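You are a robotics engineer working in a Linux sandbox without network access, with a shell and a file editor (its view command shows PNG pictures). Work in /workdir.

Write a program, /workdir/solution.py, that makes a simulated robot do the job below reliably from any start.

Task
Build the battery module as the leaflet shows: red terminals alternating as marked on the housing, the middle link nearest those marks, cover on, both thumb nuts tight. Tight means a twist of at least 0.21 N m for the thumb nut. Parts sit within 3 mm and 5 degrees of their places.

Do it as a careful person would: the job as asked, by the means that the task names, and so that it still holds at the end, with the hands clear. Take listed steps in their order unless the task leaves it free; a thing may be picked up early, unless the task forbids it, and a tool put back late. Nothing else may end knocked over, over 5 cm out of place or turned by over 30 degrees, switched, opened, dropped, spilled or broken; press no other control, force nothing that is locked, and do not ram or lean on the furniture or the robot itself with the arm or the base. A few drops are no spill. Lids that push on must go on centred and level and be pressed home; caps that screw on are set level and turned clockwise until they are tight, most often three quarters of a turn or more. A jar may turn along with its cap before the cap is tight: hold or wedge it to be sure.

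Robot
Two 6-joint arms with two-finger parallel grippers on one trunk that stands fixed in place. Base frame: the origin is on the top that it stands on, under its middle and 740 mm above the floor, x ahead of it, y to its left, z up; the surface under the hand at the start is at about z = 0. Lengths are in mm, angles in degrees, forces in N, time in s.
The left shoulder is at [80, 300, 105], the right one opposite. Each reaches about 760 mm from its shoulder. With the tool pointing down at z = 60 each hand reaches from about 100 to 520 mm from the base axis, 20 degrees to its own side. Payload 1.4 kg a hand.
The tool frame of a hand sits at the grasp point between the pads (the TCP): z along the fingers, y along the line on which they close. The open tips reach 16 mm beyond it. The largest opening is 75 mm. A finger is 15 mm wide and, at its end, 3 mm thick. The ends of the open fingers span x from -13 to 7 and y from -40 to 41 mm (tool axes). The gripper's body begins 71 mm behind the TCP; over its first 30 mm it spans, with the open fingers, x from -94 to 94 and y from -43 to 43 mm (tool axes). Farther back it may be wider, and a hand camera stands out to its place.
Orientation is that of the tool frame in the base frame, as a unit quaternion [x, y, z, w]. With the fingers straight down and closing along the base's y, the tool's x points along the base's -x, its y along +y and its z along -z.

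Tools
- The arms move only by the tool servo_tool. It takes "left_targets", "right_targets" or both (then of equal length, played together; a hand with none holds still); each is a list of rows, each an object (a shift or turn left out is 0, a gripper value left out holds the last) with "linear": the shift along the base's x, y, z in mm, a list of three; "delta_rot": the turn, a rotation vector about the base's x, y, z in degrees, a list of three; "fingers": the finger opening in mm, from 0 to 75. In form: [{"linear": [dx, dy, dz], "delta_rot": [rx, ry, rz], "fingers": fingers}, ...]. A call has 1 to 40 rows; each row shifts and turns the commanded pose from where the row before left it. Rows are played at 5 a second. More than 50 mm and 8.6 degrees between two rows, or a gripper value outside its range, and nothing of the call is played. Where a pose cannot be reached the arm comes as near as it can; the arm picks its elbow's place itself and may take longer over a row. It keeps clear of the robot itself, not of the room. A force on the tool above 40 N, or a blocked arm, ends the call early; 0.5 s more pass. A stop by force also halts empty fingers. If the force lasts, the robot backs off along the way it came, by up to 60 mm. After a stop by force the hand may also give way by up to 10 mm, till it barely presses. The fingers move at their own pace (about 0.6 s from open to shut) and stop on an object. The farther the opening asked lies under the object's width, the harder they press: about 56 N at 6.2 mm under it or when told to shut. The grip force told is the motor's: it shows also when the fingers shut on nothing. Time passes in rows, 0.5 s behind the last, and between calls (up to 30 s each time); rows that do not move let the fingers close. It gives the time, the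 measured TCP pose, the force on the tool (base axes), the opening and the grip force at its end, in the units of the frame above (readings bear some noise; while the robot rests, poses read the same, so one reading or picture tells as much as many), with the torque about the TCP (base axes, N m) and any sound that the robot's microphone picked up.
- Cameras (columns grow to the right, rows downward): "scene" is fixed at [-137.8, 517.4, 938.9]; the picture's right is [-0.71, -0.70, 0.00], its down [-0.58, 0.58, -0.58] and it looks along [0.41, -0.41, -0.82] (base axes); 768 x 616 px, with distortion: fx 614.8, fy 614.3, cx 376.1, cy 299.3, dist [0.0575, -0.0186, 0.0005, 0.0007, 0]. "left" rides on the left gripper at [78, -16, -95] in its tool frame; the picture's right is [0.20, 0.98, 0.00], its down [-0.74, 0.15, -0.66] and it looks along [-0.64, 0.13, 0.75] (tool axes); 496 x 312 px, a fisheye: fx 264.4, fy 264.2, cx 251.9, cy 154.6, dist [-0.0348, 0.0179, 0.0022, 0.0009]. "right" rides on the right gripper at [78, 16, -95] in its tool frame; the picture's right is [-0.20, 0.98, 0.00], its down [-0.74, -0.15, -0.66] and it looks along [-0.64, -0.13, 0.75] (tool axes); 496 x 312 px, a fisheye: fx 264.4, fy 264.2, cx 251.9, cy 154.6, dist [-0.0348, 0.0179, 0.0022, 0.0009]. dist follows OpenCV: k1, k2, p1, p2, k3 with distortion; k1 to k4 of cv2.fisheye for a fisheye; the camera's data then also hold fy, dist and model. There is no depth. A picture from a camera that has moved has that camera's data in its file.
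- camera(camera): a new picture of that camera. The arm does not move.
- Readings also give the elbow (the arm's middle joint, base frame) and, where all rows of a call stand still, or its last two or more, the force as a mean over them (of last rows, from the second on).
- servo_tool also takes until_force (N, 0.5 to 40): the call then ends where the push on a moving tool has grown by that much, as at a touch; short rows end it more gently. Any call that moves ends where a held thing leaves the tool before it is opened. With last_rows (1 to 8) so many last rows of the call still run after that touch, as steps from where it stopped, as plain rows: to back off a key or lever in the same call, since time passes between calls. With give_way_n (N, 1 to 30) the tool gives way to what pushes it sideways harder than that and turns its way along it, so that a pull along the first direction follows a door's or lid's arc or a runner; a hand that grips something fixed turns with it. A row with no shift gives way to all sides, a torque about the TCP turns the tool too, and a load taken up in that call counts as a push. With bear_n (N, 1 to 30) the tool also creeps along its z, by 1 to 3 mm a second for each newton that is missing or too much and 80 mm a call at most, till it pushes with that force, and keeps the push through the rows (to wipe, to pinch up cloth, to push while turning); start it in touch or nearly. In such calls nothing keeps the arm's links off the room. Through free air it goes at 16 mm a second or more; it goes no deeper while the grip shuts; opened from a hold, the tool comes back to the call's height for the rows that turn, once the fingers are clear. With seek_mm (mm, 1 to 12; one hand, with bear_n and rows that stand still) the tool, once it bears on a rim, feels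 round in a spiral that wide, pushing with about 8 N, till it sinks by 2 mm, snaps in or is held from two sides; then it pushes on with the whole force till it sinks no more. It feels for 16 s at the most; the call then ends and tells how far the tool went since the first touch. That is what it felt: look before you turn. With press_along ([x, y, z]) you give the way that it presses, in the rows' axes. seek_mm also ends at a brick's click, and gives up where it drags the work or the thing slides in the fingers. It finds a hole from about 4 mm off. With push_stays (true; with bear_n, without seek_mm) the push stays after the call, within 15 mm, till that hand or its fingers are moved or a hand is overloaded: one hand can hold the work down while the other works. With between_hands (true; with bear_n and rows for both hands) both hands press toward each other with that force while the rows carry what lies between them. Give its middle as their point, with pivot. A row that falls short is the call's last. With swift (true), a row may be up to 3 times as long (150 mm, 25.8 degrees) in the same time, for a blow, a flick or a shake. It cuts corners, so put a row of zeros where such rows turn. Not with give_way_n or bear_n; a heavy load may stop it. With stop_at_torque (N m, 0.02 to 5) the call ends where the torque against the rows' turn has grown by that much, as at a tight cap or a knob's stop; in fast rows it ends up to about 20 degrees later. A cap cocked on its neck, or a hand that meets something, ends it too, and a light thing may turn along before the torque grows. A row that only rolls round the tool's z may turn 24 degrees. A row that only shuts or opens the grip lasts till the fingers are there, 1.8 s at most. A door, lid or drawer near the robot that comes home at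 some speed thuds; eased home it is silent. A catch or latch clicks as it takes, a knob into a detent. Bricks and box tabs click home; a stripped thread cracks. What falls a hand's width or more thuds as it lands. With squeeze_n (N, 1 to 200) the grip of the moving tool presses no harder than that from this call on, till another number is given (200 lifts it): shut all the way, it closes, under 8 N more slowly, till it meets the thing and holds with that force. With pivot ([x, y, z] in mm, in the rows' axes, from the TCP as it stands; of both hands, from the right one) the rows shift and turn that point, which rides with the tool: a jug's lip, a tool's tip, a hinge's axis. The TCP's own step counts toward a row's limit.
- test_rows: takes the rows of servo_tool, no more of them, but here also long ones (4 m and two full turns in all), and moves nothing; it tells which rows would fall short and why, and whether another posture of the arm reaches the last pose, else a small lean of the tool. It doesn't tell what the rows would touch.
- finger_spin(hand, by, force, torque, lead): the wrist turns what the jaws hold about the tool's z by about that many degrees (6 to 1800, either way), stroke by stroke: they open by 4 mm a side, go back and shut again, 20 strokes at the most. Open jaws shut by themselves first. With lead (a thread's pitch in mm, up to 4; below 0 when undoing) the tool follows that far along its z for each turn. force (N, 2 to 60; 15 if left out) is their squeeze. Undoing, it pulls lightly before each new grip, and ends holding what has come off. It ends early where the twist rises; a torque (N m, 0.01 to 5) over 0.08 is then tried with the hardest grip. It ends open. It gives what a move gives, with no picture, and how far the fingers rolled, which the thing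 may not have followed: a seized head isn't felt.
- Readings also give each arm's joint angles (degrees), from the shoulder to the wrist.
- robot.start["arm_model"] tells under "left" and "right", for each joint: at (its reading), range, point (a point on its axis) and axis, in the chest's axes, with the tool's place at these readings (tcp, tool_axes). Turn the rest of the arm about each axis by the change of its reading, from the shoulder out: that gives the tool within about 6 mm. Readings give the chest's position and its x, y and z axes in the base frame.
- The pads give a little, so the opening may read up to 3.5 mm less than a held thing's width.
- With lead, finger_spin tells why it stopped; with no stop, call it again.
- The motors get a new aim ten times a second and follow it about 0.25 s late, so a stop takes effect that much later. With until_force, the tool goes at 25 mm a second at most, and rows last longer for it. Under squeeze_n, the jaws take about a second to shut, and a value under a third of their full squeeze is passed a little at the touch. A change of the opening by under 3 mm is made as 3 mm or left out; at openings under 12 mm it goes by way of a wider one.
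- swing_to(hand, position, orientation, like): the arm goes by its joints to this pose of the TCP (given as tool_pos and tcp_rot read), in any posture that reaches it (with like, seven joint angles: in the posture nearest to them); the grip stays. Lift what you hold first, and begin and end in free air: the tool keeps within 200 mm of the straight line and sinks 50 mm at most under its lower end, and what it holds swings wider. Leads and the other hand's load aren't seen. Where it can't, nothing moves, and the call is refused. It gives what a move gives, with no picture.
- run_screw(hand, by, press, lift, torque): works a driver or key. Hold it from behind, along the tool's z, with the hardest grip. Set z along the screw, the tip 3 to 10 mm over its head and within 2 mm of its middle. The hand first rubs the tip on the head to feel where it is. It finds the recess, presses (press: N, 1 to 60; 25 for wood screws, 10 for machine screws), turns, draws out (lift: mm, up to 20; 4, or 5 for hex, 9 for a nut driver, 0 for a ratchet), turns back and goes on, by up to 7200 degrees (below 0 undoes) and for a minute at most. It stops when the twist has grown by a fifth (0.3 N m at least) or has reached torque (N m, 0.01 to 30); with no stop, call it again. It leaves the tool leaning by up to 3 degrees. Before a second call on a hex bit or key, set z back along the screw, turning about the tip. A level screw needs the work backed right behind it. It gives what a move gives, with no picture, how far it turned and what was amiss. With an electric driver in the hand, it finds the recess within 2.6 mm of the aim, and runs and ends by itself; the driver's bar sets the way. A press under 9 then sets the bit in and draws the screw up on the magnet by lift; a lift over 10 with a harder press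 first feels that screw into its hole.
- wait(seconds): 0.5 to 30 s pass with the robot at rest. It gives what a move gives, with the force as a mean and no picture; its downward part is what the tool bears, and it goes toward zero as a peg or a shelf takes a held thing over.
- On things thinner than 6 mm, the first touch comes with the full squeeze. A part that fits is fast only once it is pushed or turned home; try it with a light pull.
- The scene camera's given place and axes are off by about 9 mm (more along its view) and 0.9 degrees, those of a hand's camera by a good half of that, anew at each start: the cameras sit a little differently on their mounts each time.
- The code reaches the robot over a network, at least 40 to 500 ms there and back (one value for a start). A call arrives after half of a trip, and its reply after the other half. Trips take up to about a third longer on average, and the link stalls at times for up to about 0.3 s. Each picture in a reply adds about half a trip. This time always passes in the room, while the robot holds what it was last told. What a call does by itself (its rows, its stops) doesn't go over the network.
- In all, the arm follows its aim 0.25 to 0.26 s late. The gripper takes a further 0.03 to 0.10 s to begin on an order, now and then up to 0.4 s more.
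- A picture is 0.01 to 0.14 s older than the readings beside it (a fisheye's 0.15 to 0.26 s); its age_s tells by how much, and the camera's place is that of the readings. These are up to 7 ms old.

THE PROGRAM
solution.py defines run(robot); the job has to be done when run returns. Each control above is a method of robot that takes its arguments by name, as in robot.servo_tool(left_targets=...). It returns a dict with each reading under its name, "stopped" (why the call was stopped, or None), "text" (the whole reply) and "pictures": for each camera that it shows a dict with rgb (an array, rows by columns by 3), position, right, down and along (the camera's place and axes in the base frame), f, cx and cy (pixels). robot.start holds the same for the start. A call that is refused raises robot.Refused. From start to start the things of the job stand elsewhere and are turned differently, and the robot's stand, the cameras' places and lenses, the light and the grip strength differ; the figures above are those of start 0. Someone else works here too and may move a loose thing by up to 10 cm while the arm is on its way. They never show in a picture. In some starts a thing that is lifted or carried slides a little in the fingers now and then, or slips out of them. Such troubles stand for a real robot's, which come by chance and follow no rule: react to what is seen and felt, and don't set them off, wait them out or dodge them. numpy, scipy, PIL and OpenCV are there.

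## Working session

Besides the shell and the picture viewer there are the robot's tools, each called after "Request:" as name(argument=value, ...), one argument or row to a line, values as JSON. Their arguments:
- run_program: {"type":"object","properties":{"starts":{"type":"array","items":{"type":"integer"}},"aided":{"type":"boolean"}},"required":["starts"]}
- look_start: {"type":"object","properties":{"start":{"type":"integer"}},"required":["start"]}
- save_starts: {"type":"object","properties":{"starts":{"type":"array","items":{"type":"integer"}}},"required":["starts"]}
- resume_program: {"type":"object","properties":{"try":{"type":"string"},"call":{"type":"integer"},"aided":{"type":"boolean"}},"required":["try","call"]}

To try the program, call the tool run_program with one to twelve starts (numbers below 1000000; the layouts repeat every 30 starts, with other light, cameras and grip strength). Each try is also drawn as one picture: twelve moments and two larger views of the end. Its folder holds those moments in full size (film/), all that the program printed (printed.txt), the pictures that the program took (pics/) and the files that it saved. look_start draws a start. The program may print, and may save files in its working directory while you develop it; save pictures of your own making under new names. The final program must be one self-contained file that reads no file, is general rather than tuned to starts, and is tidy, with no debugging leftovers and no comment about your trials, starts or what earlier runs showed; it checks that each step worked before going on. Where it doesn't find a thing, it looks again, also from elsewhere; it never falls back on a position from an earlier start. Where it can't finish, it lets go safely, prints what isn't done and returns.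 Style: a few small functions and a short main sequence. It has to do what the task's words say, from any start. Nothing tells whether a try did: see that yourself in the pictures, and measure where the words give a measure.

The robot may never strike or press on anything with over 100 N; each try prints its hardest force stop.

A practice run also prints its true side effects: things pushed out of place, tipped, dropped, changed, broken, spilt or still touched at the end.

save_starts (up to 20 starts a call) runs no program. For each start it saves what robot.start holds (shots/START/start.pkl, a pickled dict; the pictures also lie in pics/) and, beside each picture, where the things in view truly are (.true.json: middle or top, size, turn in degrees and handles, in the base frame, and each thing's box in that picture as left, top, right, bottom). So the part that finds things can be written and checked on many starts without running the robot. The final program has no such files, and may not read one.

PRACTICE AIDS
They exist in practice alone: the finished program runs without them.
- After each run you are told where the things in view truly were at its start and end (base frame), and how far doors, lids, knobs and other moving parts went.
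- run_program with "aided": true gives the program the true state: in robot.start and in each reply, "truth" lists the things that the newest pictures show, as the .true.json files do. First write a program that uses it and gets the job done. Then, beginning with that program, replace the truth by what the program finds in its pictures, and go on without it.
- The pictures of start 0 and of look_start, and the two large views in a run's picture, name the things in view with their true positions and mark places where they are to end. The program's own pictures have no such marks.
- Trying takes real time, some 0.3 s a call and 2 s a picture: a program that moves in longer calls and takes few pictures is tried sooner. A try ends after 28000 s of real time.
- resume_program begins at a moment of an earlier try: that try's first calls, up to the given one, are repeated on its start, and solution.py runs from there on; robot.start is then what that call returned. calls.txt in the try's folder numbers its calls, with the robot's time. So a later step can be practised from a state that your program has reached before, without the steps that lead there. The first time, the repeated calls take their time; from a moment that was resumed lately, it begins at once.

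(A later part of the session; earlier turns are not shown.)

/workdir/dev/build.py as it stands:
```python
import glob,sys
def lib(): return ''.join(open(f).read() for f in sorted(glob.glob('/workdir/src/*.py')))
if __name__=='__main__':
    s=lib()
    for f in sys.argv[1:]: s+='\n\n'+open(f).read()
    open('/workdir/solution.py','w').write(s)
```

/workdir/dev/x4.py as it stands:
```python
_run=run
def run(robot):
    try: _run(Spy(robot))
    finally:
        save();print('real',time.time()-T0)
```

View /workdir/runs/033_start43/film.png

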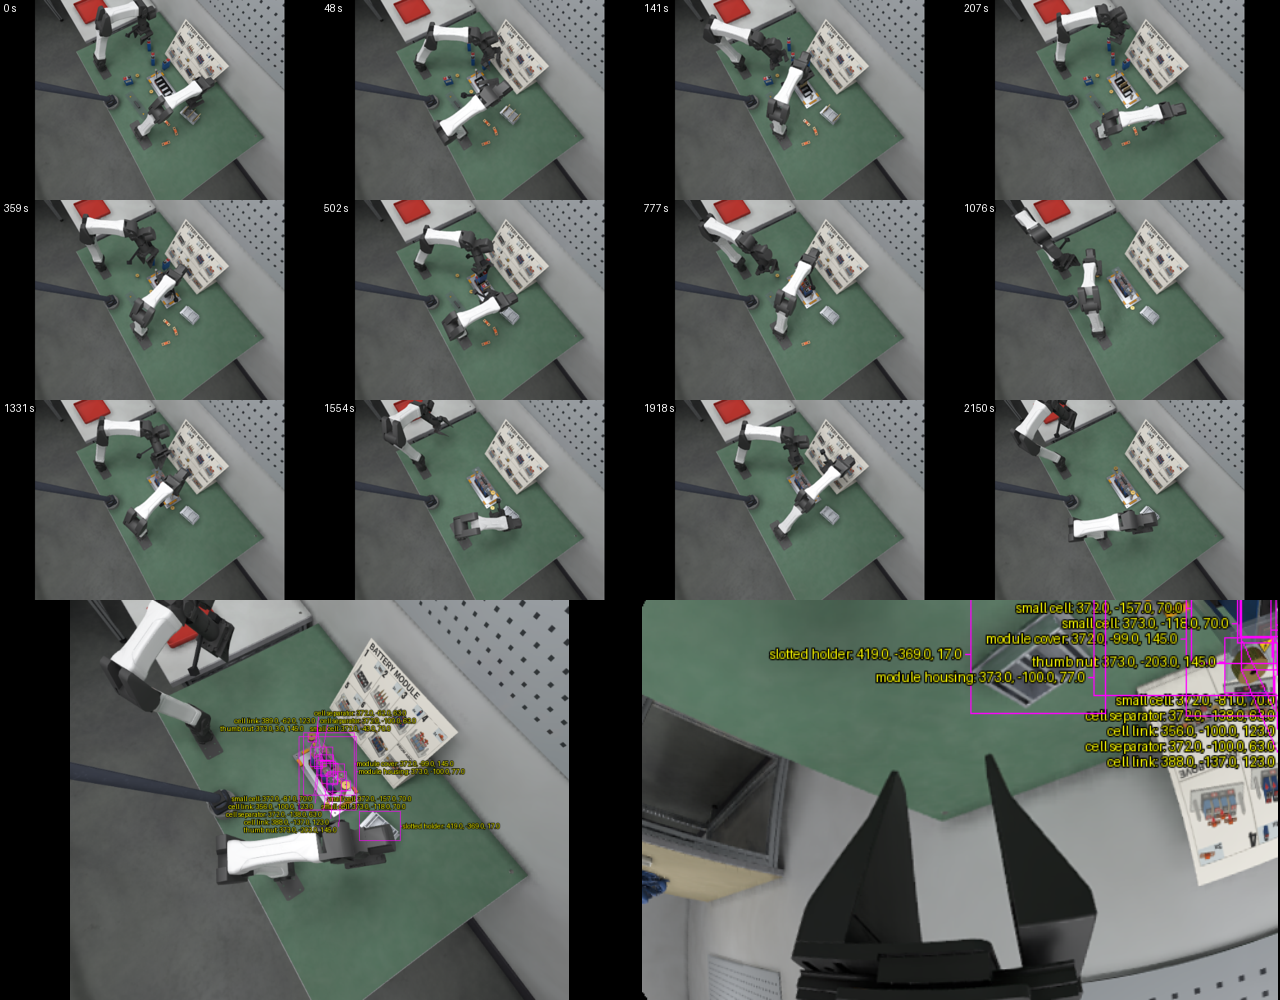

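```bash
cd /workdir/dev; python3 build.py spy.py x4.py; rm -rf src_034; cp -r ../src src_034; export OMP_NUM_THREADS=1 OPENBLAS_NUM_THREADS=1; (timeout 400 python3 kin2.py 2 > /tmp/o1.txt 2>&1 &); timeout 400 python3 kin2.py 20; sleep 20; cat /tmp/o1.txt
```

```text
20 seR seR seR ceL ceR >ceL ceL >ceR ceR liR liR liR coL nuL nuR rows 2779 136s
```

Request:
run_program(
  starts=[51,54,55,56,57,58,62,36,37,38,39,59],
  aided=true,
)

```text
start 51: the program ran to its end; ended at 2031 s after 659 calls; force stops 1, the hardest at 40 N; side effects: none; picture: runs/034_start51/film.png
truly, at the start (base frame, mm): small cell middle [209.0, 454.0, 54.0], turned 28.0 degrees; small cell middle [372.0, 350.0, 54.0], turned -96.0 degrees; small cell middle [463.0, 270.0, 54.0], turned 151.0 degrees; small cell middle [283.0, 480.0, 54.0], turned 105.0 degrees; cell separator middle [407.0, -53.0, 55.0], turned -70.0 degrees; cell link middle [259.0, -78.0, 9.0], turned 82.0 degrees; cell separator middle [422.0, -93.0, 55.0], turned -70.0 degrees; cell link middle [232.0, -152.0, 9.0], turned -120.0 degrees; cell separator middle [436.0, -132.0, 55.0], turned -70.0 degrees; cell link middle [63.0, -163.0, 9.0], turned -150.0 degrees; module cover middle [205.0, 229.0, 13.0], turned 104.0 degrees; thumb nut middle [192.0, 26.0, 8.0], turned 4.0 degrees; thumb nut middle [261.0, 57.0, 8.0], turned 22.0 degrees; module housing middle [373.0, 150.0, 77.0], turned -90.0 degrees; slotted holder middle [422.0, -93.0, 17.0], turned -70.0 degrees; leaflet middle [635.0, 143.0, 133.0], turned -89.0 degrees
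truly, at the end (base frame, mm): small cell middle [372.0, 207.0, 70.0], turned -90.0 degrees; small cell middle [372.0, 131.0, 70.0], turned -90.0 degrees; small cell middle [373.0, 169.0, 70.0], turned 90.0 degrees; small cell middle [372.0, 93.0, 70.0], turned 90.0 degrees; cell separator middle [373.0, 188.0, 63.0], turned -90.0 degrees; cell link middle [389.0, 188.0, 123.0], turned 90.0 degrees; cell separator middle [373.0, 149.0, 63.0], turned -90.0 degrees; cell link middle [388.0, 112.0, 123.0], turned -90.0 degrees; cell separator middle [373.0, 112.0, 63.0], turned -90.0 degrees; cell link middle [357.0, 149.0, 123.0], turned -91.0 degrees; module cover middle [373.0, 151.0, 145.0], turned 90.0 degrees; thumb nut middle [373.0, 253.0, 145.0], turned 68.0 degrees; thumb nut middle [373.0, 47.0, 145.0], turned 25.0 degrees; module housing middle [373.0, 150.0, 77.0], turned -90.0 degrees; slotted holder middle [422.0, -93.0, 17.0], turned -70.0 degrees
Mishap: a move fell short
Mishap: a move fell short
Nut tightened with 0.47 N m
Mishap: stopped in row 4 (left hand): the force on the tool passed its limit at 40 N (the readings are from after the stop); the commanded pose is now the measured one
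Nut tightened with 0.42 N m
The module is built.
real 2638.9563133716583

start 54: the program ran to its end; ended at 2553 s after 777 calls; force stops 0; side effects: none; picture: runs/034_start54/film.png
truly, at the start (base frame, mm): small cell middle [518.0, 109.0, 54.0], turned -121.0 degrees; small cell middle [175.0, 196.0, 54.0], turned 130.0 degrees; small cell middle [295.0, 188.0, 54.0], turned 16.0 degrees; small cell middle [484.0, 40.0, 54.0], turned -64.0 degrees; cell separator middle [490.0, -347.0, 55.0], turned -92.0 degrees; cell link middle [185.0, -402.0, 9.0], turned 179.0 degrees; cell separator middle [489.0, -389.0, 55.0], turned -92.0 degrees; cell link middle [252.0, -493.0, 9.0], turned 145.0 degrees; cell separator middle [487.0, -431.0, 55.0], turned -92.0 degrees; cell link middle [69.0, -531.0, 9.0], turned 141.0 degrees; module cover middle [248.0, -257.0, 13.0], turned -94.0 degrees; thumb nut middle [129.0, -237.0, 8.0], turned 20.0 degrees; thumb nut middle [295.0, 62.0, 8.0], turned 147.0 degrees; slotted holder middle [489.0, -389.0, 17.0], turned -92.0 degrees; module housing middle [373.0, -200.0, 77.0], turned -90.0 degrees
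truly, at the end (base frame, mm): small cell middle [373.0, -181.0, 70.0], turned 91.0 degrees; small cell middle [372.0, -257.0, 70.0], turned 90.0 degrees; small cell middle [373.0, -142.0, 70.0], turned -90.0 degrees; small cell middle [373.0, -218.0, 70.0], turned -90.0 degrees; cell separator middle [373.0, -200.0, 63.0], turned -90.0 degrees; cell link middle [389.0, -238.0, 123.0], turned -91.0 degrees; cell separator middle [373.0, -237.0, 63.0], turned -90.0 degrees; cell link middle [389.0, -161.0, 123.0], turned -91.0 degrees; cell separator middle [373.0, -161.0, 63.0], turned -90.0 degrees; cell link middle [357.0, -200.0, 123.0], turned -89.0 degrees; module cover middle [373.0, -200.0, 145.0], turned -90.0 degrees; thumb nut middle [147.0, -31.0, 8.0], turned 2.0 degrees; thumb nut middle [373.0, -303.0, 145.0], turned 106.0 degrees; module housing middle [373.0, -200.0, 77.0], turned -90.0 degrees; slotted holder middle [489.0, -389.0, 17.0], turned -92.0 degrees; leaflet middle [642.0, -200.0, 133.0], turned -90.0 degrees
Nut tightened with 0.42 N m
Mishap: a move fell short
Mishap: a move fell short
Mishap: a move fell short
Mishap: a move fell short
Mishap: a move fell short
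Mishap: a move fell short
Mishap: a move fell short
Mishap: the nut is no longer where it was
Mishap: a move fell short
Mishap: the right arm finds no place to look from
Mishap: a move fell short
Mishap: a move fell short
Mishap: a move fell short
Mishap: a move fell short
Mishap: the right arm finds no place to look from
Mishap: the nut is no longer where it was
Not done: not every nut gets into its place; 1 x nut not fitted
real 4226.113126754761

start 55: the program ran to its end; ended at 1661 s after 590 calls; force stops 0; side effects: none; picture: runs/034_start55/film.png
truly, at the start (base frame, mm): small cell middle [325.0, 324.0, 54.0], turned -74.0 degrees; small cell middle [235.0, 443.0, 54.0], turned 54.0 degrees; small cell middle [366.0, 441.0, 54.0], turned -150.0 degrees; small cell middle [380.0, 269.0, 54.0], turned -99.0 degrees; cell separator middle [435.0, -133.0, 55.0], turned -89.0 degrees; cell link middle [214.0, -132.0, 9.0], turned 15.0 degrees; cell separator middle [435.0, -175.0, 55.0], turned -89.0 degrees; cell link middle [303.0, -146.0, 9.0], turned 120.0 degrees; cell separator middle [436.0, -217.0, 55.0], turned -89.0 degrees; cell link middle [282.0, -207.0, 9.0], turned -17.0 degrees; module cover middle [231.0, 33.0, 13.0], turned -91.0 degrees; thumb nut middle [308.0, 209.0, 8.0], turned -143.0 degrees; thumb nut middle [158.0, 7.0, 8.0], turned 107.0 degrees; slotted holder middle [435.0, -175.0, 17.0], turned -89.0 degrees; leaflet middle [602.0, 132.0, 133.0], turned -82.0 degrees; module housing middle [373.0, 50.0, 77.0], turned -90.0 degrees
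truly, at the end (base frame, mm): small cell middle [373.0, 31.0, 70.0], turned -90.0 degrees; small cell middle [373.0, 69.0, 70.0], turned 90.0 degrees; small cell middle [373.0, -7.0, 70.0], turned 89.0 degrees; small cell middle [373.0, 106.0, 70.0], turned -90.0 degrees; cell separator middle [373.0, 87.0, 63.0], turned -90.0 degrees; cell link middle [356.0, 49.0, 123.0], turned 88.0 degrees; cell separator middle [373.0, 49.0, 63.0], turned -90.0 degrees; cell link middle [389.0, 88.0, 123.0], turned 89.0 degrees; cell separator middle [373.0, 11.0, 63.0], turned -90.0 degrees; cell link middle [388.0, 13.0, 123.0], turned 90.0 degrees; module cover middle [372.0, 51.0, 145.0], turned -90.0 degrees; thumb nut middle [373.0, 153.0, 145.0], turned -94.0 degrees; thumb nut middle [373.0, -53.0, 145.0], turned 86.0 degrees; slotted holder middle [435.0, -175.0, 17.0], turned -89.0 degrees; module housing middle [373.0, 50.0, 77.0], turned -90.0 degrees; leaflet middle [602.0, 132.0, 133.0], turned -82.0 degrees
Nut tightened with 0.41 N m
Nut tightened with 0.42 N m
The module is built.
real 2363.3622722625732

start 56: the program ran to its end; ended at 1899 s after 654 calls; force stops 0; side effects: none; picture: runs/034_start56/film.png
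truly, at the start (base frame, mm): small cell middle [416.0, 249.0, 54.0], turned -88.0 degrees; small cell middle [98.0, 23.0, 54.0], turned 179.0 degrees; small cell middle [98.0, 163.0, 54.0], turned 160.0 degrees; small cell middle [600.0, 291.0, 54.0], turned -2.0 degrees; cell separator middle [475.0, -240.0, 55.0], turned -108.0 degrees; cell link middle [186.0, -79.0, 9.0], turned 178.0 degrees; cell separator middle [462.0, -280.0, 55.0], turned -108.0 degrees; cell link middle [293.0, -206.0, 9.0], turned 100.0 degrees; cell separator middle [449.0, -319.0, 55.0], turned -108.0 degrees; cell link middle [316.0, -281.0, 9.0], turned 123.0 degrees; module cover middle [239.0, 93.0, 13.0], turned 83.0 degrees; thumb nut middle [341.0, 237.0, 8.0], turned -8.0 degrees; thumb nut middle [197.0, -141.0, 8.0], turned -8.0 degrees; slotted holder middle [462.0, -280.0, 17.0], turned -108.0 degrees; module housing middle [373.0, 0.0, 77.0], turned -90.0 degrees; leaflet middle [631.0, -7.0, 133.0], turned -91.0 degrees
truly, at the end (base frame, mm): small cell middle [373.0, -19.0, 70.0], turned -90.0 degrees; small cell middle [373.0, 19.0, 70.0], turned 90.0 degrees; small cell middle [373.0, -57.0, 70.0], turned 90.0 degrees; small cell middle [373.0, 57.0, 70.0], turned -90.0 degrees; cell separator middle [373.0, 38.0, 63.0], turned -90.0 degrees; cell link middle [356.0, 0.0, 123.0], turned -91.0 degrees; cell separator middle [373.0, 0.0, 63.0], turned -90.0 degrees; cell link middle [389.0, 38.0, 123.0], turned 90.0 degrees; cell separator middle [372.0, -38.0, 63.0], turned -90.0 degrees; cell link middle [388.0, -38.0, 123.0], turned -90.0 degrees; module cover middle [373.0, 1.0, 145.0], turned 90.0 degrees; thumb nut middle [373.0, 103.0, 145.0], turned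 0.0 degrees; thumb nut middle [373.0, -103.0, 145.0], turned -52.0 degrees; slotted holder middle [462.0, -280.0, 17.0], turned -108.0 degrees; module housing middle [373.0, 0.0, 77.0], turned -90.0 degrees
Mishap: the link is no longer where it was
Nut tightened with 0.46 N m
Nut tightened with 0.45 N m
The module is built.
real 2576.1118924617767

start 57: the program ran to its end; ended at 1924 s after 647 calls; force stops 0; side effects: none; picture: runs/034_start57/film.png
truly, at the start (base frame, mm): small cell middle [424.0, 254.0, 54.0], turned -150.0 degrees; small cell middle [473.0, 131.0, 54.0], turned -67.0 degrees; small cell middle [424.0, 396.0, 54.0], turned -148.0 degrees; small cell middle [354.0, 426.0, 54.0], turned -88.0 degrees; cell separator middle [384.0, -250.0, 55.0], turned -76.0 degrees; cell link middle [339.0, -182.0, 9.0], turned -178.0 degrees; cell separator middle [395.0, -291.0, 55.0], turned -76.0 degrees; cell link middle [220.0, -261.0, 9.0], turned -65.0 degrees; cell separator middle [404.0, -329.0, 55.0], turned -76.0 degrees; cell link middle [191.0, -359.0, 9.0], turned -145.0 degrees; module cover middle [248.0, 0.0, 13.0], turned -90.0 degrees; thumb nut middle [171.0, 110.0, 8.0], turned 77.0 degrees; thumb nut middle [166.0, -131.0, 8.0], turned 3.0 degrees; slotted holder middle [395.0, -291.0, 17.0], turned -76.0 degrees; module housing middle [373.0, 0.0, 77.0], turned -90.0 degrees; leaflet middle [639.0, -65.0, 133.0], turned -90.0 degrees
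truly, at the end (base frame, mm): small cell middle [373.0, 19.0, 70.0], turned 90.0 degrees; small cell middle [373.0, 57.0, 70.0], turned -91.0 degrees; small cell middle [372.0, -57.0, 70.0], turned 89.0 degrees; small cell middle [372.0, -19.0, 70.0], turned -90.0 degrees; cell separator middle [373.0, -39.0, 63.0], turned -90.0 degrees; cell link middle [388.0, -38.0, 123.0], turned -91.0 degrees; cell separator middle [373.0, -1.0, 63.0], turned -90.0 degrees; cell link middle [357.0, -1.0, 123.0], turned 88.0 degrees; cell separator middle [373.0, 38.0, 63.0], turned -90.0 degrees; cell link middle [388.0, 37.0, 123.0], turned -90.0 degrees; module cover middle [373.0, 0.0, 145.0], turned -90.0 degrees; thumb nut middle [373.0, 103.0, 145.0], turned 155.0 degrees; thumb nut middle [373.0, -103.0, 145.0], turned 35.0 degrees; slotted holder middle [395.0, -291.0, 17.0], turned -76.0 degrees
Nut tightened with 0.47 N m
Nut tightened with 0.44 N m
The module is built.
real 2614.2154047489166

start 58: the program ran to its end; ended at 2149 s after 678 calls; force stops 0; side effects: none; picture: runs/034_start58/film.png
truly, at the start (base frame, mm): small cell middle [279.0, 343.0, 54.0], turned -64.0 degrees; small cell middle [388.0, 312.0, 54.0], turned 62.0 degrees; small cell middle [478.0, 95.0, 54.0], turned -163.0 degrees; small cell middle [295.0, 435.0, 54.0], turned 104.0 degrees; cell separator middle [420.0, -143.0, 55.0], turned -71.0 degrees; cell link middle [169.0, -90.0, 9.0], turned 34.0 degrees; cell separator middle [434.0, -183.0, 55.0], turned -71.0 degrees; cell link middle [284.0, -140.0, 9.0], turned -53.0 degrees; cell separator middle [448.0, -223.0, 55.0], turned -71.0 degrees; cell link middle [324.0, -254.0, 9.0], turned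 -10.0 degrees; module cover middle [257.0, 87.0, 13.0], turned -89.0 degrees; thumb nut middle [167.0, 268.0, 8.0], turned 11.0 degrees; thumb nut middle [175.0, 66.0, 8.0], turned 153.0 degrees; slotted holder middle [434.0, -183.0, 17.0], turned -71.0 degrees; module housing middle [373.0, 100.0, 77.0], turned -90.0 degrees; leaflet middle [619.0, 67.0, 133.0], turned -91.0 degrees
truly, at the end (base frame, mm): small cell middle [373.0, 158.0, 70.0], turned -90.0 degrees; small cell middle [372.0, 43.0, 70.0], turned 90.0 degrees; small cell middle [373.0, 82.0, 70.0], turned -90.0 degrees; small cell middle [372.0, 120.0, 70.0], turned 90.0 degrees; cell separator middle [373.0, 100.0, 63.0], turned -90.0 degrees; cell link middle [389.0, 138.0, 123.0], turned 89.0 degrees; cell separator middle [373.0, 63.0, 63.0], turned -90.0 degrees; cell link middle [356.0, 101.0, 123.0], turned -89.0 degrees; cell separator middle [373.0, 138.0, 63.0], turned -90.0 degrees; cell link middle [389.0, 62.0, 123.0], turned 89.0 degrees; module cover middle [373.0, 101.0, 145.0], turned -90.0 degrees; thumb nut middle [373.0, -3.0, 145.0], turned -154.0 degrees; thumb nut middle [373.0, 203.0, 145.0], turned -132.0 degrees; slotted holder middle [434.0, -183.0, 17.0], turned -71.0 degrees; module housing middle [373.0, 100.0, 77.0], turned -90.0 degrees
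Mishap: the separator stands otherwise than it seemed
Mishap: the separator stands otherwise than it seemed
Nut tightened with 0.42 N m
Mishap: a move fell short
Mishap: the left arm finds no place to look from
Mishap: a move fell short
Nut tightened with 0.48 N m
The module is built.
real 2704.1643617153168

start 62: the program ran to its end; ended at 1930 s after 685 calls; force stops 0; side effects: none; picture: runs/034_start62/film.png
truly, at the start (base frame, mm): small cell middle [364.0, 250.0, 54.0], turned -27.0 degrees; small cell middle [154.0, 180.0, 54.0], turned -57.0 degrees; small cell middle [272.0, 76.0, 54.0], turned 123.0 degrees; small cell middle [468.0, -17.0, 54.0], turned 83.0 degrees; cell separator middle [444.0, -316.0, 55.0], turned -75.0 degrees; cell link middle [155.0, -299.0, 9.0], turned -75.0 degrees; cell separator middle [455.0, -357.0, 55.0], turned -75.0 degrees; cell link middle [358.0, -339.0, 9.0], turned -44.0 degrees; cell separator middle [466.0, -397.0, 55.0], turned -75.0 degrees; cell link middle [345.0, -411.0, 9.0], turned 33.0 degrees; module cover middle [156.0, -77.0, 13.0], turned 127.0 degrees; thumb nut middle [436.0, 169.0, 8.0], turned 150.0 degrees; thumb nut middle [265.0, -260.0, 8.0], turned 177.0 degrees; slotted holder middle [455.0, -357.0, 17.0], turned -75.0 degrees; module housing middle [373.0, -100.0, 77.0], turned -90.0 degrees; leaflet middle [638.0, -73.0, 133.0], turned -90.0 degrees
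truly, at the end (base frame, mm): small cell middle [372.0, -43.0, 70.0], turned -91.0 degrees; small cell middle [372.0, -119.0, 70.0], turned -90.0 degrees; small cell middle [372.0, -157.0, 70.0], turned 90.0 degrees; small cell middle [373.0, -81.0, 70.0], turned 90.0 degrees; cell separator middle [373.0, -100.0, 63.0], turned -90.0 degrees; cell link middle [389.0, -62.0, 123.0], turned -89.0 degrees; cell separator middle [373.0, -62.0, 63.0], turned -90.0 degrees; cell link middle [356.0, -100.0, 123.0], turned 90.0 degrees; cell separator middle [373.0, -137.0, 63.0], turned -90.0 degrees; cell link middle [389.0, -138.0, 123.0], turned 90.0 degrees; module cover middle [373.0, -101.0, 145.0], turned 90.0 degrees; thumb nut middle [373.0, 3.0, 145.0], turned 128.0 degrees; thumb nut middle [373.0, -203.0, 145.0], turned 166.0 degrees; slotted holder middle [455.0, -357.0, 17.0], turned -75.0 degrees; module housing middle [373.0, -100.0, 77.0], turned -90.0 degrees
Mishap: a move fell short
Nut tightened with 0.41 N m
Nut tightened with 0.44 N m
The module is built.
real 2575.7637600898743

start 36: the program ran to its end; ended at 2621 s after 1012 calls; force stops 0; side effects: none; picture: runs/034_start36/film.png
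truly, at the start (base frame, mm): small cell middle [447.0, 463.0, 54.0], turned 179.0 degrees; small cell middle [562.0, 387.0, 54.0], turned -17.0 degrees; small cell middle [651.0, 383.0, 54.0], turned -17.0 degrees; small cell middle [538.0, 546.0, 54.0], turned 10.0 degrees; cell separator middle [323.0, -51.0, 55.0], turned -154.0 degrees; cell link middle [125.0, 65.0, 9.0], turned -23.0 degrees; cell separator middle [285.0, -69.0, 55.0], turned -154.0 degrees; cell link middle [194.0, 88.0, 9.0], turned -61.0 degrees; cell separator middle [247.0, -88.0, 55.0], turned -154.0 degrees; cell link middle [64.0, 128.0, 9.0], turned -171.0 degrees; module cover middle [299.0, 348.0, 13.0], turned -114.0 degrees; thumb nut middle [701.0, 447.0, 8.0], turned 2.0 degrees; thumb nut middle [206.0, 193.0, 8.0], turned 169.0 degrees; slotted holder middle [285.0, -69.0, 17.0], turned -154.0 degrees; leaflet middle [589.0, -12.0, 133.0], turned -135.0 degrees; module housing middle [405.0, 161.0, 77.0], turned -135.0 degrees
truly, at the end (base frame, mm): small cell middle [364.0, 121.0, 70.0], turned 45.0 degrees; small cell middle [392.0, 148.0, 70.0], turned -135.0 degrees; small cell middle [445.0, 200.0, 70.0], turned -135.0 degrees; small cell middle [418.0, 174.0, 70.0], turned 45.0 degrees; cell separator middle [432.0, 187.0, 63.0], turned -135.0 degrees; cell link middle [443.0, 176.0, 123.0], turned 45.0 degrees; cell separator middle [405.0, 161.0, 63.0], turned -135.0 degrees; cell link middle [389.0, 123.0, 123.0], turned -136.0 degrees; cell separator middle [378.0, 133.0, 63.0], turned -135.0 degrees; cell link middle [394.0, 173.0, 123.0], turned 45.0 degrees; module cover middle [405.0, 160.0, 145.0], turned -135.0 degrees; thumb nut middle [332.0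, 88.0, 145.0], turned 168.0 degrees; thumb nut middle [478.0, 233.0, 145.0], turned 158.0 degrees; module housing middle [405.0, 161.0, 77.0], turned -135.0 degrees; slotted holder middle [285.0, -69.0, 17.0], turned -154.0 degrees
Nut tightened with 0.47 N m
Nut tightened with 0.80 N m
The module is built.
real 3853.950559616089

start 37: the program ran to its end; ended at 2366 s after 757 calls; force stops 0; side effects: none; picture: runs/034_start37/film.png
truly, at the start (base frame, mm): small cell middle [423.0, 432.0, 54.0], turned 179.0 degrees; small cell middle [465.0, 315.0, 54.0], turned -152.0 degrees; small cell middle [311.0, 526.0, 54.0], turned -98.0 degrees; small cell middle [258.0, 405.0, 54.0], turned -115.0 degrees; cell separator middle [462.0, -52.0, 55.0], turned -91.0 degrees; cell link middle [124.0, 106.0, 9.0], turned 139.0 degrees; cell separator middle [461.0, -94.0, 55.0], turned -91.0 degrees; cell link middle [184.0, 34.0, 9.0], turned -30.0 degrees; cell separator middle [461.0, -136.0, 55.0], turned -91.0 degrees; cell link middle [137.0, -105.0, 9.0], turned 38.0 degrees; module cover middle [255.0, 248.0, 13.0], turned -92.0 degrees; thumb nut middle [458.0, 198.0, 8.0], turned -124.0 degrees; thumb nut middle [384.0, 8.0, 8.0], turned 57.0 degrees; module housing middle [373.0, 200.0, 77.0], turned -90.0 degrees; leaflet middle [630.0, 256.0, 133.0], turned -96.0 degrees; slotted holder middle [461.0, -94.0, 17.0], turned -91.0 degrees
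truly, at the end (base frame, mm): small cell middle [372.0, 219.0, 70.0], turned 90.0 degrees; small cell middle [373.0, 144.0, 70.0], turned 90.0 degrees; small cell middle [373.0, 182.0, 70.0], turned -90.0 degrees; small cell middle [372.0, 258.0, 70.0], turned -91.0 degrees; cell separator middle [373.0, 201.0, 63.0], turned -90.0 degrees; cell link middle [389.0, 163.0, 123.0], turned -89.0 degrees; cell separator middle [373.0, 238.0, 63.0], turned -90.0 degrees; cell link middle [388.0, 238.0, 123.0], turned 90.0 degrees; cell separator middle [373.0, 162.0, 63.0], turned -90.0 degrees; cell link middle [357.0, 200.0, 123.0], turned 91.0 degrees; module cover middle [373.0, 200.0, 145.0], turned 90.0 degrees; thumb nut middle [373.0, 97.0, 145.0], turned -37.0 degrees; thumb nut middle [373.0, 303.0, 145.0], turned 85.0 degrees; module housing middle [373.0, 200.0, 77.0], turned -90.0 degrees; leaflet middle [630.0, 256.0, 133.0], turned -96.0 degrees; slotted holder middle [461.0, -94.0, 17.0], turned -91.0 degrees
Mishap: stopped in row 6 (left hand): the held thing left the tool; the commanded pose is now the measured one
Nut tightened with 0.43 N m
Nut tightened with 0.43 N m
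The module is built.
real 2946.4860529899597

start 38: the program ran to its end; ended at 2408 s after 792 calls; force stops 1, the hardest at 40 N; side effects: none; picture: runs/034_start38/film.png
truly, at the start (base frame, mm): small cell middle [14.0, 133.0, 54.0], turned -18.0 degrees; small cell middle [518.0, 453.0, 54.0], turned -77.0 degrees; small cell middle [167.0, 313.0, 54.0], turned -33.0 degrees; small cell middle [334.0, 437.0, 54.0], turned 29.0 degrees; cell separator middle [466.0, -74.0, 55.0], turned -122.0 degrees; cell link middle [270.0, -99.0, 9.0], turned -46.0 degrees; cell separator middle [444.0, -109.0, 55.0], turned -122.0 degrees; cell link middle [339.0, -90.0, 9.0], turned 78.0 degrees; cell separator middle [422.0, -145.0, 55.0], turned -122.0 degrees; cell link middle [176.0, -161.0, 9.0], turned 14.0 degrees; module cover middle [251.0, 158.0, 13.0], turned -89.0 degrees; thumb nut middle [491.0, 373.0, 8.0], turned 3.0 degrees; thumb nut middle [244.0, -21.0, 8.0], turned -97.0 degrees; module housing middle [373.0, 150.0, 77.0], turned -90.0 degrees; slotted holder middle [444.0, -109.0, 17.0], turned -122.0 degrees; leaflet middle [634.0, 122.0, 133.0], turned -89.0 degrees
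truly, at the end (base frame, mm): small cell middle [372.0, 93.0, 70.0], turned 90.0 degrees; small cell middle [373.0, 208.0, 70.0], turned -90.0 degrees; small cell middle [373.0, 170.0, 70.0], turned 90.0 degrees; small cell middle [372.0, 131.0, 70.0], turned -90.0 degrees; cell separator middle [373.0, 188.0, 63.0], turned -90.0 degrees; cell link middle [390.0, 189.0, 123.0], turned 90.0 degrees; cell separator middle [372.0, 151.0, 63.0], turned -90.0 degrees; cell link middle [388.0, 112.0, 123.0], turned 90.0 degrees; cell separator middle [373.0, 112.0, 63.0], turned -90.0 degrees; cell link middle [356.0, 151.0, 123.0], turned 89.0 degrees; module cover middle [373.0, 150.0, 145.0], turned -90.0 degrees; thumb nut middle [373.0, 253.0, 145.0], turned -7.0 degrees; thumb nut middle [373.0, 47.0, 145.0], turned -125.0 degrees; module housing middle [373.0, 150.0, 77.0], turned -90.0 degrees; slotted holder middle [444.0, -109.0, 17.0], turned -122.0 degrees
Mishap: stopped in row 8 (left hand): the held thing left the tool; the commanded pose is now the measured one
Nut tightened with 0.41 N m
Mishap: the nut stands otherwise than it seemed
Mishap: the nut stands otherwise than it seemed
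Mishap: stopped in row 4 (left hand): the force on the tool passed its limit at 40 N (the readings are from after the stop); the commanded pose is now the measured one
Nut tightened with 0.44 N m
The module is built.
real 2847.86798787117

start 39: the program ran to its end; ended at 2287 s after 770 calls; force stops 0; side effects: none; picture: runs/034_start39/film.png
truly, at the start (base frame, mm): small cell middle [472.0, 411.0, 54.0], turned 142.0 degrees; small cell middle [589.0, 513.0, 54.0], turned -179.0 degrees; small cell middle [371.0, 628.0, 54.0], turned 70.0 degrees; small cell middle [186.0, 218.0, 54.0], turned -21.0 degrees; cell separator middle [474.0, -48.0, 55.0], turned -85.0 degrees; cell link middle [205.0, 77.0, 9.0], turned -122.0 degrees; cell separator middle [478.0, -90.0, 55.0], turned -85.0 degrees; cell link middle [228.0, -20.0, 9.0], turned 34.0 degrees; cell separator middle [481.0, -132.0, 55.0], turned -85.0 degrees; cell link middle [145.0, -226.0, 9.0], turned -50.0 degrees; module cover middle [157.0, 552.0, 13.0], turned 53.0 degrees; thumb nut middle [491.0, 80.0, 8.0], turned -16.0 degrees; thumb nut middle [138.0, 89.0, 8.0], turned -47.0 degrees; module housing middle [373.0, 200.0, 77.0], turned -90.0 degrees; slotted holder middle [478.0, -90.0, 17.0], turned -85.0 degrees; leaflet middle [637.0, 215.0, 133.0], turned -90.0 degrees
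truly, at the end (base frame, mm): small cell middle [373.0, 220.0, 70.0], turned 90.0 degrees; small cell middle [372.0, 182.0, 70.0], turned -90.0 degrees; small cell middle [373.0, 143.0, 70.0], turned 89.0 degrees; small cell middle [373.0, 258.0, 70.0], turned -90.0 degrees; cell separator middle [373.0, 239.0, 63.0], turned -90.0 degrees; cell link middle [389.0, 238.0, 123.0], turned -89.0 degrees; cell separator middle [373.0, 200.0, 63.0], turned -90.0 degrees; cell link middle [356.0, 201.0, 123.0], turned 88.0 degrees; cell separator middle [372.0, 163.0, 63.0], turned -90.0 degrees; cell link middle [388.0, 163.0, 123.0], turned 90.0 degrees; module cover middle [373.0, 202.0, 145.0], turned -90.0 degrees; thumb nut middle [373.0, 303.0, 145.0], turned -5.0 degrees; thumb nut middle [373.0, 97.0, 145.0], turned -11.0 degrees; module housing middle [373.0, 200.0, 77.0], turned -90.0 degrees; leaflet middle [637.0, 215.0, 133.0], turned -90.0 degrees; slotted holder middle [478.0, -90.0, 17.0], turned -85.0 degrees
Mishap: a move fell short
Mishap: the link is not square between the fingers
Mishap: a move fell short
Mishap: a move fell short
Mishap: the link stands otherwise than it seemed
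Nut tightened with 0.41 N m
Nut tightened with 0.45 N m
The module is built.
real 2739.6444702148438

start 59: the program ran to its end; ended at 1247 s after 393 calls; force stops 0; side effects: none; picture: runs/034_start59/film.png
truly, at the start (base frame, mm): small cell middle [488.0, 350.0, 54.0], turned 97.0 degrees; small cell middle [602.0, 304.0, 54.0], turned 102.0 degrees; small cell middle [337.0, 507.0, 54.0], turned 126.0 degrees; small cell middle [521.0, 426.0, 54.0], turned 148.0 degrees; cell separator middle [318.0, -80.0, 55.0], turned -154.0 degrees; cell link middle [141.0, 235.0, 9.0], turned 25.0 degrees; cell separator middle [280.0, -98.0, 55.0], turned -154.0 degrees; cell link middle [207.0, -20.0, 9.0], turned -93.0 degrees; cell separator middle [242.0, -117.0, 55.0], turned -154.0 degrees; cell link middle [16.0, -94.0, 9.0], turned -66.0 degrees; module cover middle [313.0, 255.0, 13.0], turned -137.0 degrees; thumb nut middle [342.0, 393.0, 8.0], turned -69.0 degrees; thumb nut middle [170.0, 149.0, 8.0], turned 35.0 degrees; module housing middle [405.0, 161.0, 77.0], turned -135.0 degrees; slotted holder middle [280.0, -98.0, 17.0], turned -154.0 degrees; leaflet middle [579.0, 66.0, 133.0], turned -134.0 degrees
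truly, at the end (base frame, mm): small cell middle [411.0, 178.0, 110.0], turned 42.0 degrees; small cell middle [387.0, 154.0, 110.0], turned -132.0 degrees; small cell middle [365.0, 120.0, 70.0], turned 45.0 degrees; small cell middle [445.0, 201.0, 70.0], turned -135.0 degrees; cell separator middle [432.0, 188.0, 63.0], turned -135.0 degrees; cell link middle [141.0, 235.0, 9.0], turned 25.0 degrees; cell separator middle [405.0, 160.0, 63.0], turned -135.0 degrees; cell link middle [388.0, 177.0, 163.0], turned -136.0 degrees; cell separator middle [378.0, 134.0, 63.0], turned -135.0 degrees; cell link middle [16.0, -94.0, 9.0], turned -66.0 degrees; module cover middle [313.0, 255.0, 13.0], turned -137.0 degrees; thumb nut middle [342.0, 393.0, 8.0], turned -69.0 degrees; thumb nut middle [170.0, 149.0, 8.0], turned 35.0 degrees; module housing middle [405.0, 161.0, 77.0], turned -135.0 degrees; slotted holder middle [280.0, -98.0, 17.0], turned -154.0 degrees
Mishap: the link does not show in its place
Not done: not in sight: link; 3 x link not fitted; 1 x cover not fitted; 2 x nut not fitted
real 1596.3796877861023
```

```bash
cd /workdir/runs; grep -v -E "register|guess|housing|leaflet|spot" 034_start59/notes.txt | cut -c1-210 | awk -F'[][ ]' '$2>255' | head -90
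```

```text
[256 c780 r1048] locate cell 0.79 [0 -0.1 0 0 0 -0.2] [0 0.4 -0.1 0.5 0.1 0.1] 0.79
[261 c797 r1058] gripped 55.90 51.60 [-0.7 0.9 0.1 -0.1 -0.2 -0.1]
[268 c819 r1096] measure cell 0.58 [(109, 195), (0, 0), (39, 51), (189, 292)]
[268 c819 r1097] measure cell 0.58 [(109, 195), (0, 0), (39, 51), (190, 292)]
[268 c819 r1097] miss [2.82 -0.69 -4.93 -0.47 -0.91 -0.08] [0.5 0.1 0 0.1 0.2 0 ]
[269 c826 r1106] lowered -3 [0.1 -0.8 1 -0.1 0.1 -0.1] [2.9 0.8 0.3]
[271 c831 r1109] checkpoint
[271 c831 r1110] MOVE cell left (89,90,30) 60 0 0 17 -7.91 [365.5 509.7 0 0 0 -87.3] [435 209.3 16 0 0 -134.3]
[275 c842 r1123] locate cell 0.64 [2.1 -0.1 0 0 0 0.4] [0.1 -1 0.4 0.2 0 0 ] 0.64
[277 c847 r1127] locate cell 0.68 [0.9 0.2 0 0 0 -0.1] [0.1 -0.5 0.3 0 0 0 ] 0.68
[280 c856 r1133] gripped 25.80 52.10 [0.3 0.5 -0.8 -0.1 0.1 0 ]
[288 c886 r1174] measure cell 0.71 [(89, 133), (17, 44), (76, 91), (222, 309)]
[288 c886 r1175] measure cell 0.72 [(93, 135), (17, 44), (75, 91), (222, 309)]
[288 c886 r1175] miss [-3.65 -0.74 -2.72 -0.48 -0.05 -0.01] [-0.1 0.2 0.5 -0.1 0.2 -0.1]
[291 c891 r1186] measure cell 0.72 [(91, 135), (16, 46), (78, 92), (223, 311)]
[291 c891 r1187] measure cell 0.72 [(92, 135), (17, 46), (78, 92), (224, 311)]
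[291 c891 r1187] miss [-0.61 -0.94 -0.88 -0.24 0.09 -0.2 ] [-0.1 0.2 0.6 -0.1 0.2 0 ]
[294 c898 r1198] measure cell 0.67 [(94, 136), (56, 144), (51, 70), (213, 296)]
[294 c898 r1199] measure cell 0.67 [(93, 136), (56, 144), (51, 70), (213, 296)]
[294 c898 r1199] miss [2.14 -1.36 0.85 0.44 -0.13 0.21] [0.3 0.2 0.5 0 -0.3 0 ]
[297 c911 r1212] tap 0 [-0.6 0.2 44.8 0.2 0.2 0 ] [0 0 0 0 0 -0.]
[298 c915 r1215] lowered 27 [0.2 -0.4 27.3 0 -0.1 0 ] [-1.9 -0.9 -5.1]
[299 c918 r1220] lowered 17 [0.2 0.2 16.2 0 -0.1 -0.1] [0.8 0.5 -3.5]
[303 c922 r1226] measure cell 0.60 [(57, 104), (52, 106), (54, 74), (220, 340)]
[303 c922 r1226] measure cell 0.59 [(58, 104), (52, 106), (53, 74), (220, 340)]
[303 c922 r1226] placed True [0.8 -0.6 -0.2 0.2 -0.9 0 ]
[303 c922 r1226] checkpoint
[303 c922 r1232] MOVE link left (15,90,18) 60 0 0 0 -6.04 [199.1 -14.3 0 0 0 88.3] [383.4 179.4 114 0 0 45.7]
[307 c947 r1253] locate link 0.63 [-1.1 -0.5 0 0 0 -0.3] [0.1 -1.4 0.9 0.2 0.1 0 ] 0.63
[309 c952 r1257] locate link 0.73 [0 -0.1 0 0 0 -0.1] [0 -0.1 0.2 0.1 0 0 ] 0.73
[313 c965 r1265] gripped 17.10 51.90 [-0.1 -0.1 0.5 -0.1 0 0.2]
[319 c986 r1296] measure link 0.66 [(73, 101), (172, 329), (29, 46), (121, 185)]
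[319 c986 r1297] measure link 0.67 [(74, 101), (172, 329), (29, 46), (122, 185)]
[319 c986 r1297] miss [1.36 2.96 -1.85 -0.41 -0.04 -0.18] [1.2 0.2 -0.9 0 -0.7 0 ]
[323 c996 r1313] measure link 0.67 [(72, 101), (164, 315), (31, 45), (117, 188)]
[323 c996 r1314] measure link 0.66 [(71, 101), (164, 314), (31, 45), (117, 188)]
[323 c996 r1314] miss [1.57 0.4 -0.08 0.41 0.11 0.03] [1 0.3 -0.9 0 -0.3 0.1]
[325 c1005 r1324] tap 0 [-0.6 0.5 15.1 0.1 0 -0.1] [-0.2 0 0 0 0 0 ]
[326 c1009 r1329] lowered -2 [1 -0.1 0.7 -0.2 0 0.1] [3.9 -0.7 1.3]
[327 c1012 r1334] lowered -3 [-0.9 -0.7 0.3 -0.5 0 -0.1] [0.7 0.3 1 ]
[331 c1016 r1343] measure link 0.06 [(0, 40), (136, 262), (4, 23), (112, 186)]
[331 c1016 r1343] measure link 0.43 [(53, 106), (138, 264), (22, 61), (113, 185)]
[331 c1016 r1343] placed True [-0.5 5.4 38.8 -1.8 -0.9 0.7]
[334 c1027 r1354] measure link 0.02 [(1, 26), (145, 265), (0, 13), (224, 292)]
[334 c1027 r1355] measure link 0.51 [(59, 107), (148, 269), (17, 36), (222, 283)]
[334 c1027 r1355] placed True [-0.2 6.9 40.2 -1.7 0.5 -1.3]
[337 c1038 r1367] measure link 0.04 [(1, 28), (97, 142), (1, 16), (227, 302)]
[337 c1038 r1368] measure link 0.18 [(19, 95), (95, 135), (8, 42), (231, 292)]
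[337 c1038 r1368] placed False [-1.3 0.5 41.4 0.1 -0.4 -0.1]
[337 c1038 r1368] MISHAP the link does not show in its place
```

```bash
cd /workdir/dev; cat t49.py; python3 t49.py 034
```

```text
import pickle,sys,glob,numpy as np
for d in sorted(glob.glob('/workdir/runs/%s*/log.pkl'%sys.argv[1])):
    L=pickle.load(open(d,'rb'))
    for k,(n,kw,r) in enumerate(L):
        v=[v for m,v in r.items() if 'out of reach' in m]
        if v:
            s='left' if 'left_targets' in kw else 'right'
            print(d.split('/')[-2],k,s,len(kw[s+'_targets']),v[0][:150],r[s+'_joint angles'],r[s+'_tool_pos'])
034_start39 341 left 32 row 31 (row 31: the arm would meet the robot's body; short by 3.0 mm and 0.0 degrees) [86.1, 36.8, 0.0, 66.2, 49.8, 105.6, 37.7] [113.3, -207.1, 88.8]
034_start39 344 left 11 row 3 (row 3: the arm would meet the robot's body; short by 20.0 mm and 3.0 degrees) [85.7, 36.8, 0.0, 68.3, 48.6, 105.3, 37.0] [115.9, -203.0, 78.3]
034_start39 370 left 21 row 19 (row 19: the arm would meet the robot's body; short by 9.0 mm and 0.0 degrees) [87.4, 34.7, 0.0, 69.8, 48.8, 105.5, 36.9] [101.9, -197.8, 87.5]
034_start39 373 left 11 row 3 (row 3: the arm would meet the robot's body; short by 19.0 mm and 3.0 degrees) [87.1, 33.4, 0.0, 72.6, 46.1, 104.7, 36.8] [102.2, -198.0, 85.3]
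034_start39 385 left 15 row 2 (row 2: the arm would meet the robot's body; short by 4.0 mm and 0.0 degrees) [76.3, 52.0, 0.0, 51.4, 60.2, 60.6, -57.2] [136.3, -221.3, 35.0]
034_start39 386 right 23 row 15 (row 15: the arm would meet the other arm; short by 9.0 mm and 1.0 degrees) [-39.6, -17.0, 0.0, 101.3, 81.5, 100.7, -6.2] [188.1, -452.7, 201.4]
034_start51 266 left 15 row 2 (row 2: the arm would meet the robot's body; short by 3.0 mm and 0.0 degrees) [80.5, 34.6, 0.0, 82.2, 51.3, 56.0, -65.2] [74.2, -150.1, 32.3]
034_start51 278 left 16 row 4 (row 4: the arm would meet the robot's body; short by 6.0 mm and 0.0 degrees) [81.8, 35.4, 0.0, 78.8, 55.0, 60.1, -65.4] [75.7, -149.7, 37.2]
034_start54 614 left 18 row 4 (row 4: the arm would meet the robot's body; short by 11.0 mm and 0.0 degrees) [79.2, 25.1, 0.0, 101.1, 10.7, 80.7, -9.5] [133.1, -191.5, 42.9]
034_start54 621 left 18 row 17 (row 17: the arm would meet the robot's body; short by 4.0 mm and 0.0 degrees) [84.6, 43.3, 0.0, 55.2, 56.9, 99.2, 18.9] [120.6, -210.8, 83.8]
034_start54 624 left 11 row 3 (row 3: the arm would meet the robot's body; short by 20.0 mm and 3.0 degrees) [85.0, 43.6, 0.0, 55.1, 57.2, 98.6, 19.6] [115.6, -211.0, 82.3]
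034_start54 629 left 18 row 1 (row 1: the arm would meet the robot's body; short by 22.0 mm and 2.0 degrees) [84.6, 44.0, 0.0, 55.1, 58.7, 98.5, 19.7] [118.0, -204.2, 76.5]
034_start54 632 left 11 row 3 (row 3: the arm would meet the robot's body; short by 20.0 mm and 3.0 degrees) [84.5, 44.0, 0.0, 55.2, 58.9, 98.5, 19.7] [118.4, -203.3, 76.3]
034_start54 637 left 18 row 3 (row 3: the arm would meet the robot's body; short by 8.0 mm and 1.0 degrees) [82.6, 29.5, 0.0, 86.5, 30.6, 93.6, 4.9] [130.3, -187.0, 56.6]
034_start54 646 left 18 row 3 (row 3: the arm would meet the robot's body; short by 13.0 mm and 1.0 degrees) [82.2, 49.0, 0.0, 46.1, 65.5, 90.9, 4.1] [128.0, -202.5, 74.9]
034_start54 647 right 30 row 19 (row 19: the arm would meet the other arm; short by 14.0 mm and 2.0 degrees) [-58.3, -16.7, 0.0, 105.3, 61.6, 100.5, -45.4] [152.9, -567.0, 207.2]
034_start54 656 right 16 row 5 (row 5: the arm would meet the robot's body; short by 5.0 mm and 1.0 degrees) [14.8, -16.0, 0.0, 139.2, 72.0, 84.9, 27.7] [133.5, -244.3, 55.5]
034_start54 661 right 5 row 2 (row 2: the arm would meet the robot's body; short by 4.0 mm and 0.0 degrees) [14.2, -18.0, 0.0, 136.2, 75.5, 84.7, 27.2] [137.3, -244.0, 71.5]
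034_start54 668 left 38 row 34 (row 34: the arm would meet the robot's body; short by 13.0 mm and 0.0 degrees) [84.9, 18.5, 0.0, 102.6, 12.9, 95.8, 4.6] [116.6, -183.4, 81.7]
034_start54 686 left 26 row 24 (row 24: the arm would meet the robot's body; short by 10.0 mm and 0.0 degrees) [86.4, 32.5, 0.0, 75.5, 42.6, 102.9, 20.5] [112.9, -192.4, 80.1]
034_start54 690 left 11 row 3 (row 3: the arm would meet the other arm; short by 12.0 mm and 2.0 degrees) [86.4, 33.4, 0.0, 72.0, 42.8, 103.0, 20.4] [114.2, -206.2, 92.8]
034_start54 691 right 32 row 1 (row 1: the arm would meet the other arm; short by 3.0 mm and 0.0 degrees) [-19.0, -13.5, 0.0, 96.9, 80.3, 92.2, 3.9] [267.2, -375.0, 206.5]
034_start54 695 left 11 row 1 (row 1: the arm would meet the other arm; short by 9.0 mm and 1.0 degrees) [85.9, 33.9, 0.0, 71.5, 43.7, 103.3, 20.6] [119.4, -203.8, 90.5]
034_start54 696 right 26 row 9 (row 9: the arm would meet the other arm; short by 35.0 mm and 5.0 degrees) [-29.9, -15.4, 0.0, 105.5, 69.3, 100.2, 7.3] [254.7, -439.5, 180.5]
034_start54 697 right 23 row 1 (row 1: the arm would meet the other arm; short by 3.0 mm and 1.0 degrees) [-29.9, -15.4, 0.0, 105.4, 69.2, 100.2, 7.1] [254.7, -440.0, 180.8]
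034_start54 698 right 40 row 12 (row 12: the arm would meet the other arm; short by 16.0 mm and 5.0 degrees) [-41.1, -17.4, 0.0, 103.9, 77.4, 91.6, 11.4] [218.9, -432.8, 188.6]
034_start54 701 left 16 row 15 (row 15: the arm would meet the robot's body; short by 6.0 mm and 0.0 degrees) [82.5, 48.8, 0.0, 43.4, 67.8, 91.6, 4.9] [127.5, -202.2, 88.3]
034_start54 702 right 34 row 15 (row 15: the arm would meet the other arm; short by 25.0 mm and 7.0 degrees) [-70.8, -3.7, 0.0, 66.5, 69.0, 71.4, 53.1] [253.5, -592.5, 367.0]
034_start54 705 left 11 row 3 (row 3: the arm would meet the other arm; short by 19.0 mm and 3.0 degrees) [82.5, 49.5, 0.0, 41.3, 69.3, 91.7, 4.9] [127.2, -203.0, 92.0]
034_start54 711 left 18 row 9 (row 9: the arm would meet the robot's body; short by 7.0 mm and 1.0 degrees) [72.0, 49.5, 0.0, 58.4, 62.6, 69.9, 116.1] [133.7, -230.7, 48.3]
034_start54 714 left 11 row 1 (row 1: the arm would meet the robot's body; short by 22.0 mm and 1.0 degrees) [71.9, 48.8, 0.0, 61.3, 59.9, 70.3, 116.4] [134.6, -229.2, 40.5]
034_start54 715 left 15 row 1 (row 1: the arm would meet the robot's body; short by 30.0 mm and 3.0 degrees) [72.1, 48.1, 0.0, 61.6, 59.5, 70.3, 116.5] [133.3, -230.3, 44.7]
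034_start54 721 right 17 row 3 (row 3: the arm would meet the robot's body; short by 7.0 mm and 0.0 degrees) [18.1, -16.6, 0.0, 137.6, 74.1, 85.6, 31.3] [131.7, -239.5, 63.1]
034_start54 728 right 11 row 1 (row 1: the arm would meet the robot's body; short by 3.0 mm and 0.0 degrees) [15.9, -18.6, 0.0, 127.4, 85.1, 85.0, 30.6] [139.6, -238.9, 111.4]
034_start54 732 left 39 row 36 (row 36: the arm would meet the robot's body; short by 6.0 mm and 0.0 degrees) [84.6, 19.5, 0.0, 101.3, 11.7, 94.2, 3.9] [115.7, -193.8, 86.2]
034_start54 736 left 11 row 3 (row 3: the arm would meet the robot's body; short by 6.0 mm and 1.0 degrees) [84.7, 21.9, 0.0, 99.6, 11.5, 94.6, 4.3] [117.1, -201.5, 77.6]
034_start54 740 left 11 row 3 (row 3: the arm would meet the robot's body; short by 4.0 mm and 1.0 degrees) [84.6, 25.0, 0.0, 94.2, 15.0, 94.6, 4.3] [118.9, -213.1, 78.4]
034_start55 585 right 2 row 1 (row 1: the arm can't take that pose from this posture; short by 0.0 mm and 3.0 degrees) [35.4, 10.1, 0.0, 87.9, 53.4, 76.0, -26.9] [372.3, -52.6, 161.1]
034_start57 494 left 2 row 1 (row 1: the arm can't take that pose from this posture; short by 0.0 mm and 3.0 degrees) [35.4, 8.1, 0.0, 88.9, 60.6, 104.0, 34.1] [367.6, 101.6, 158.9]
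034_start58 483 right 19 row 2 (row 2: the arm would meet the other arm; short by 6.0 mm and 0.0 degrees) [80.7, 37.1, 0.0, 69.8, 34.2, 88.4, 2.6] [141.8, 241.4, 86.9]
034_start58 486 right 11 row 1 (row 1: the arm would meet the other arm; short by 5.0 mm and 1.0 degrees) [80.7, 37.1, 0.0, 70.0, 33.9, 88.4, 2.7] [142.4, 242.1, 86.1]
034_start58 493 right 9 row 1 (row 1: the arm would meet the other arm; short by 10.0 mm and 1.0 degrees) [81.2, 37.3, 0.0, 70.1, 34.5, 88.8, 3.0] [137.4, 239.8, 83.0]
034_start58 494 left 32 row 28 (row 28: the arm would meet the other arm; short by 23.0 mm and 7.0 degrees) [-13.2, -25.5, 0.0, 93.8, 80.6, 91.4, -2.7] [251.7, 351.3, 261.0]
034_start58 497 right 11 row 1 (row 1: the arm would meet the other arm; short by 7.0 mm and 0.0 degrees) [81.3, 37.2, 0.0, 70.1, 34.5, 88.8, 3.0] [137.1, 239.8, 83.5]
034_start62 278 left 18 row 3 (row 3: the arm would meet the other arm; short by 8.0 mm and 0.0 degrees) [76.1, 51.3, 0.0, 57.0, 37.0, 78.6, -1.1] [167.0, -267.3, 30.3]
034_start62 282 left 12 row 1 (row 1: the arm would meet the other arm; short by 8.0 mm and 1.0 degrees) [76.3, 52.2, 0.0, 55.7, 37.5, 78.5, -1.1] [166.0, -269.7, 28.4]
```

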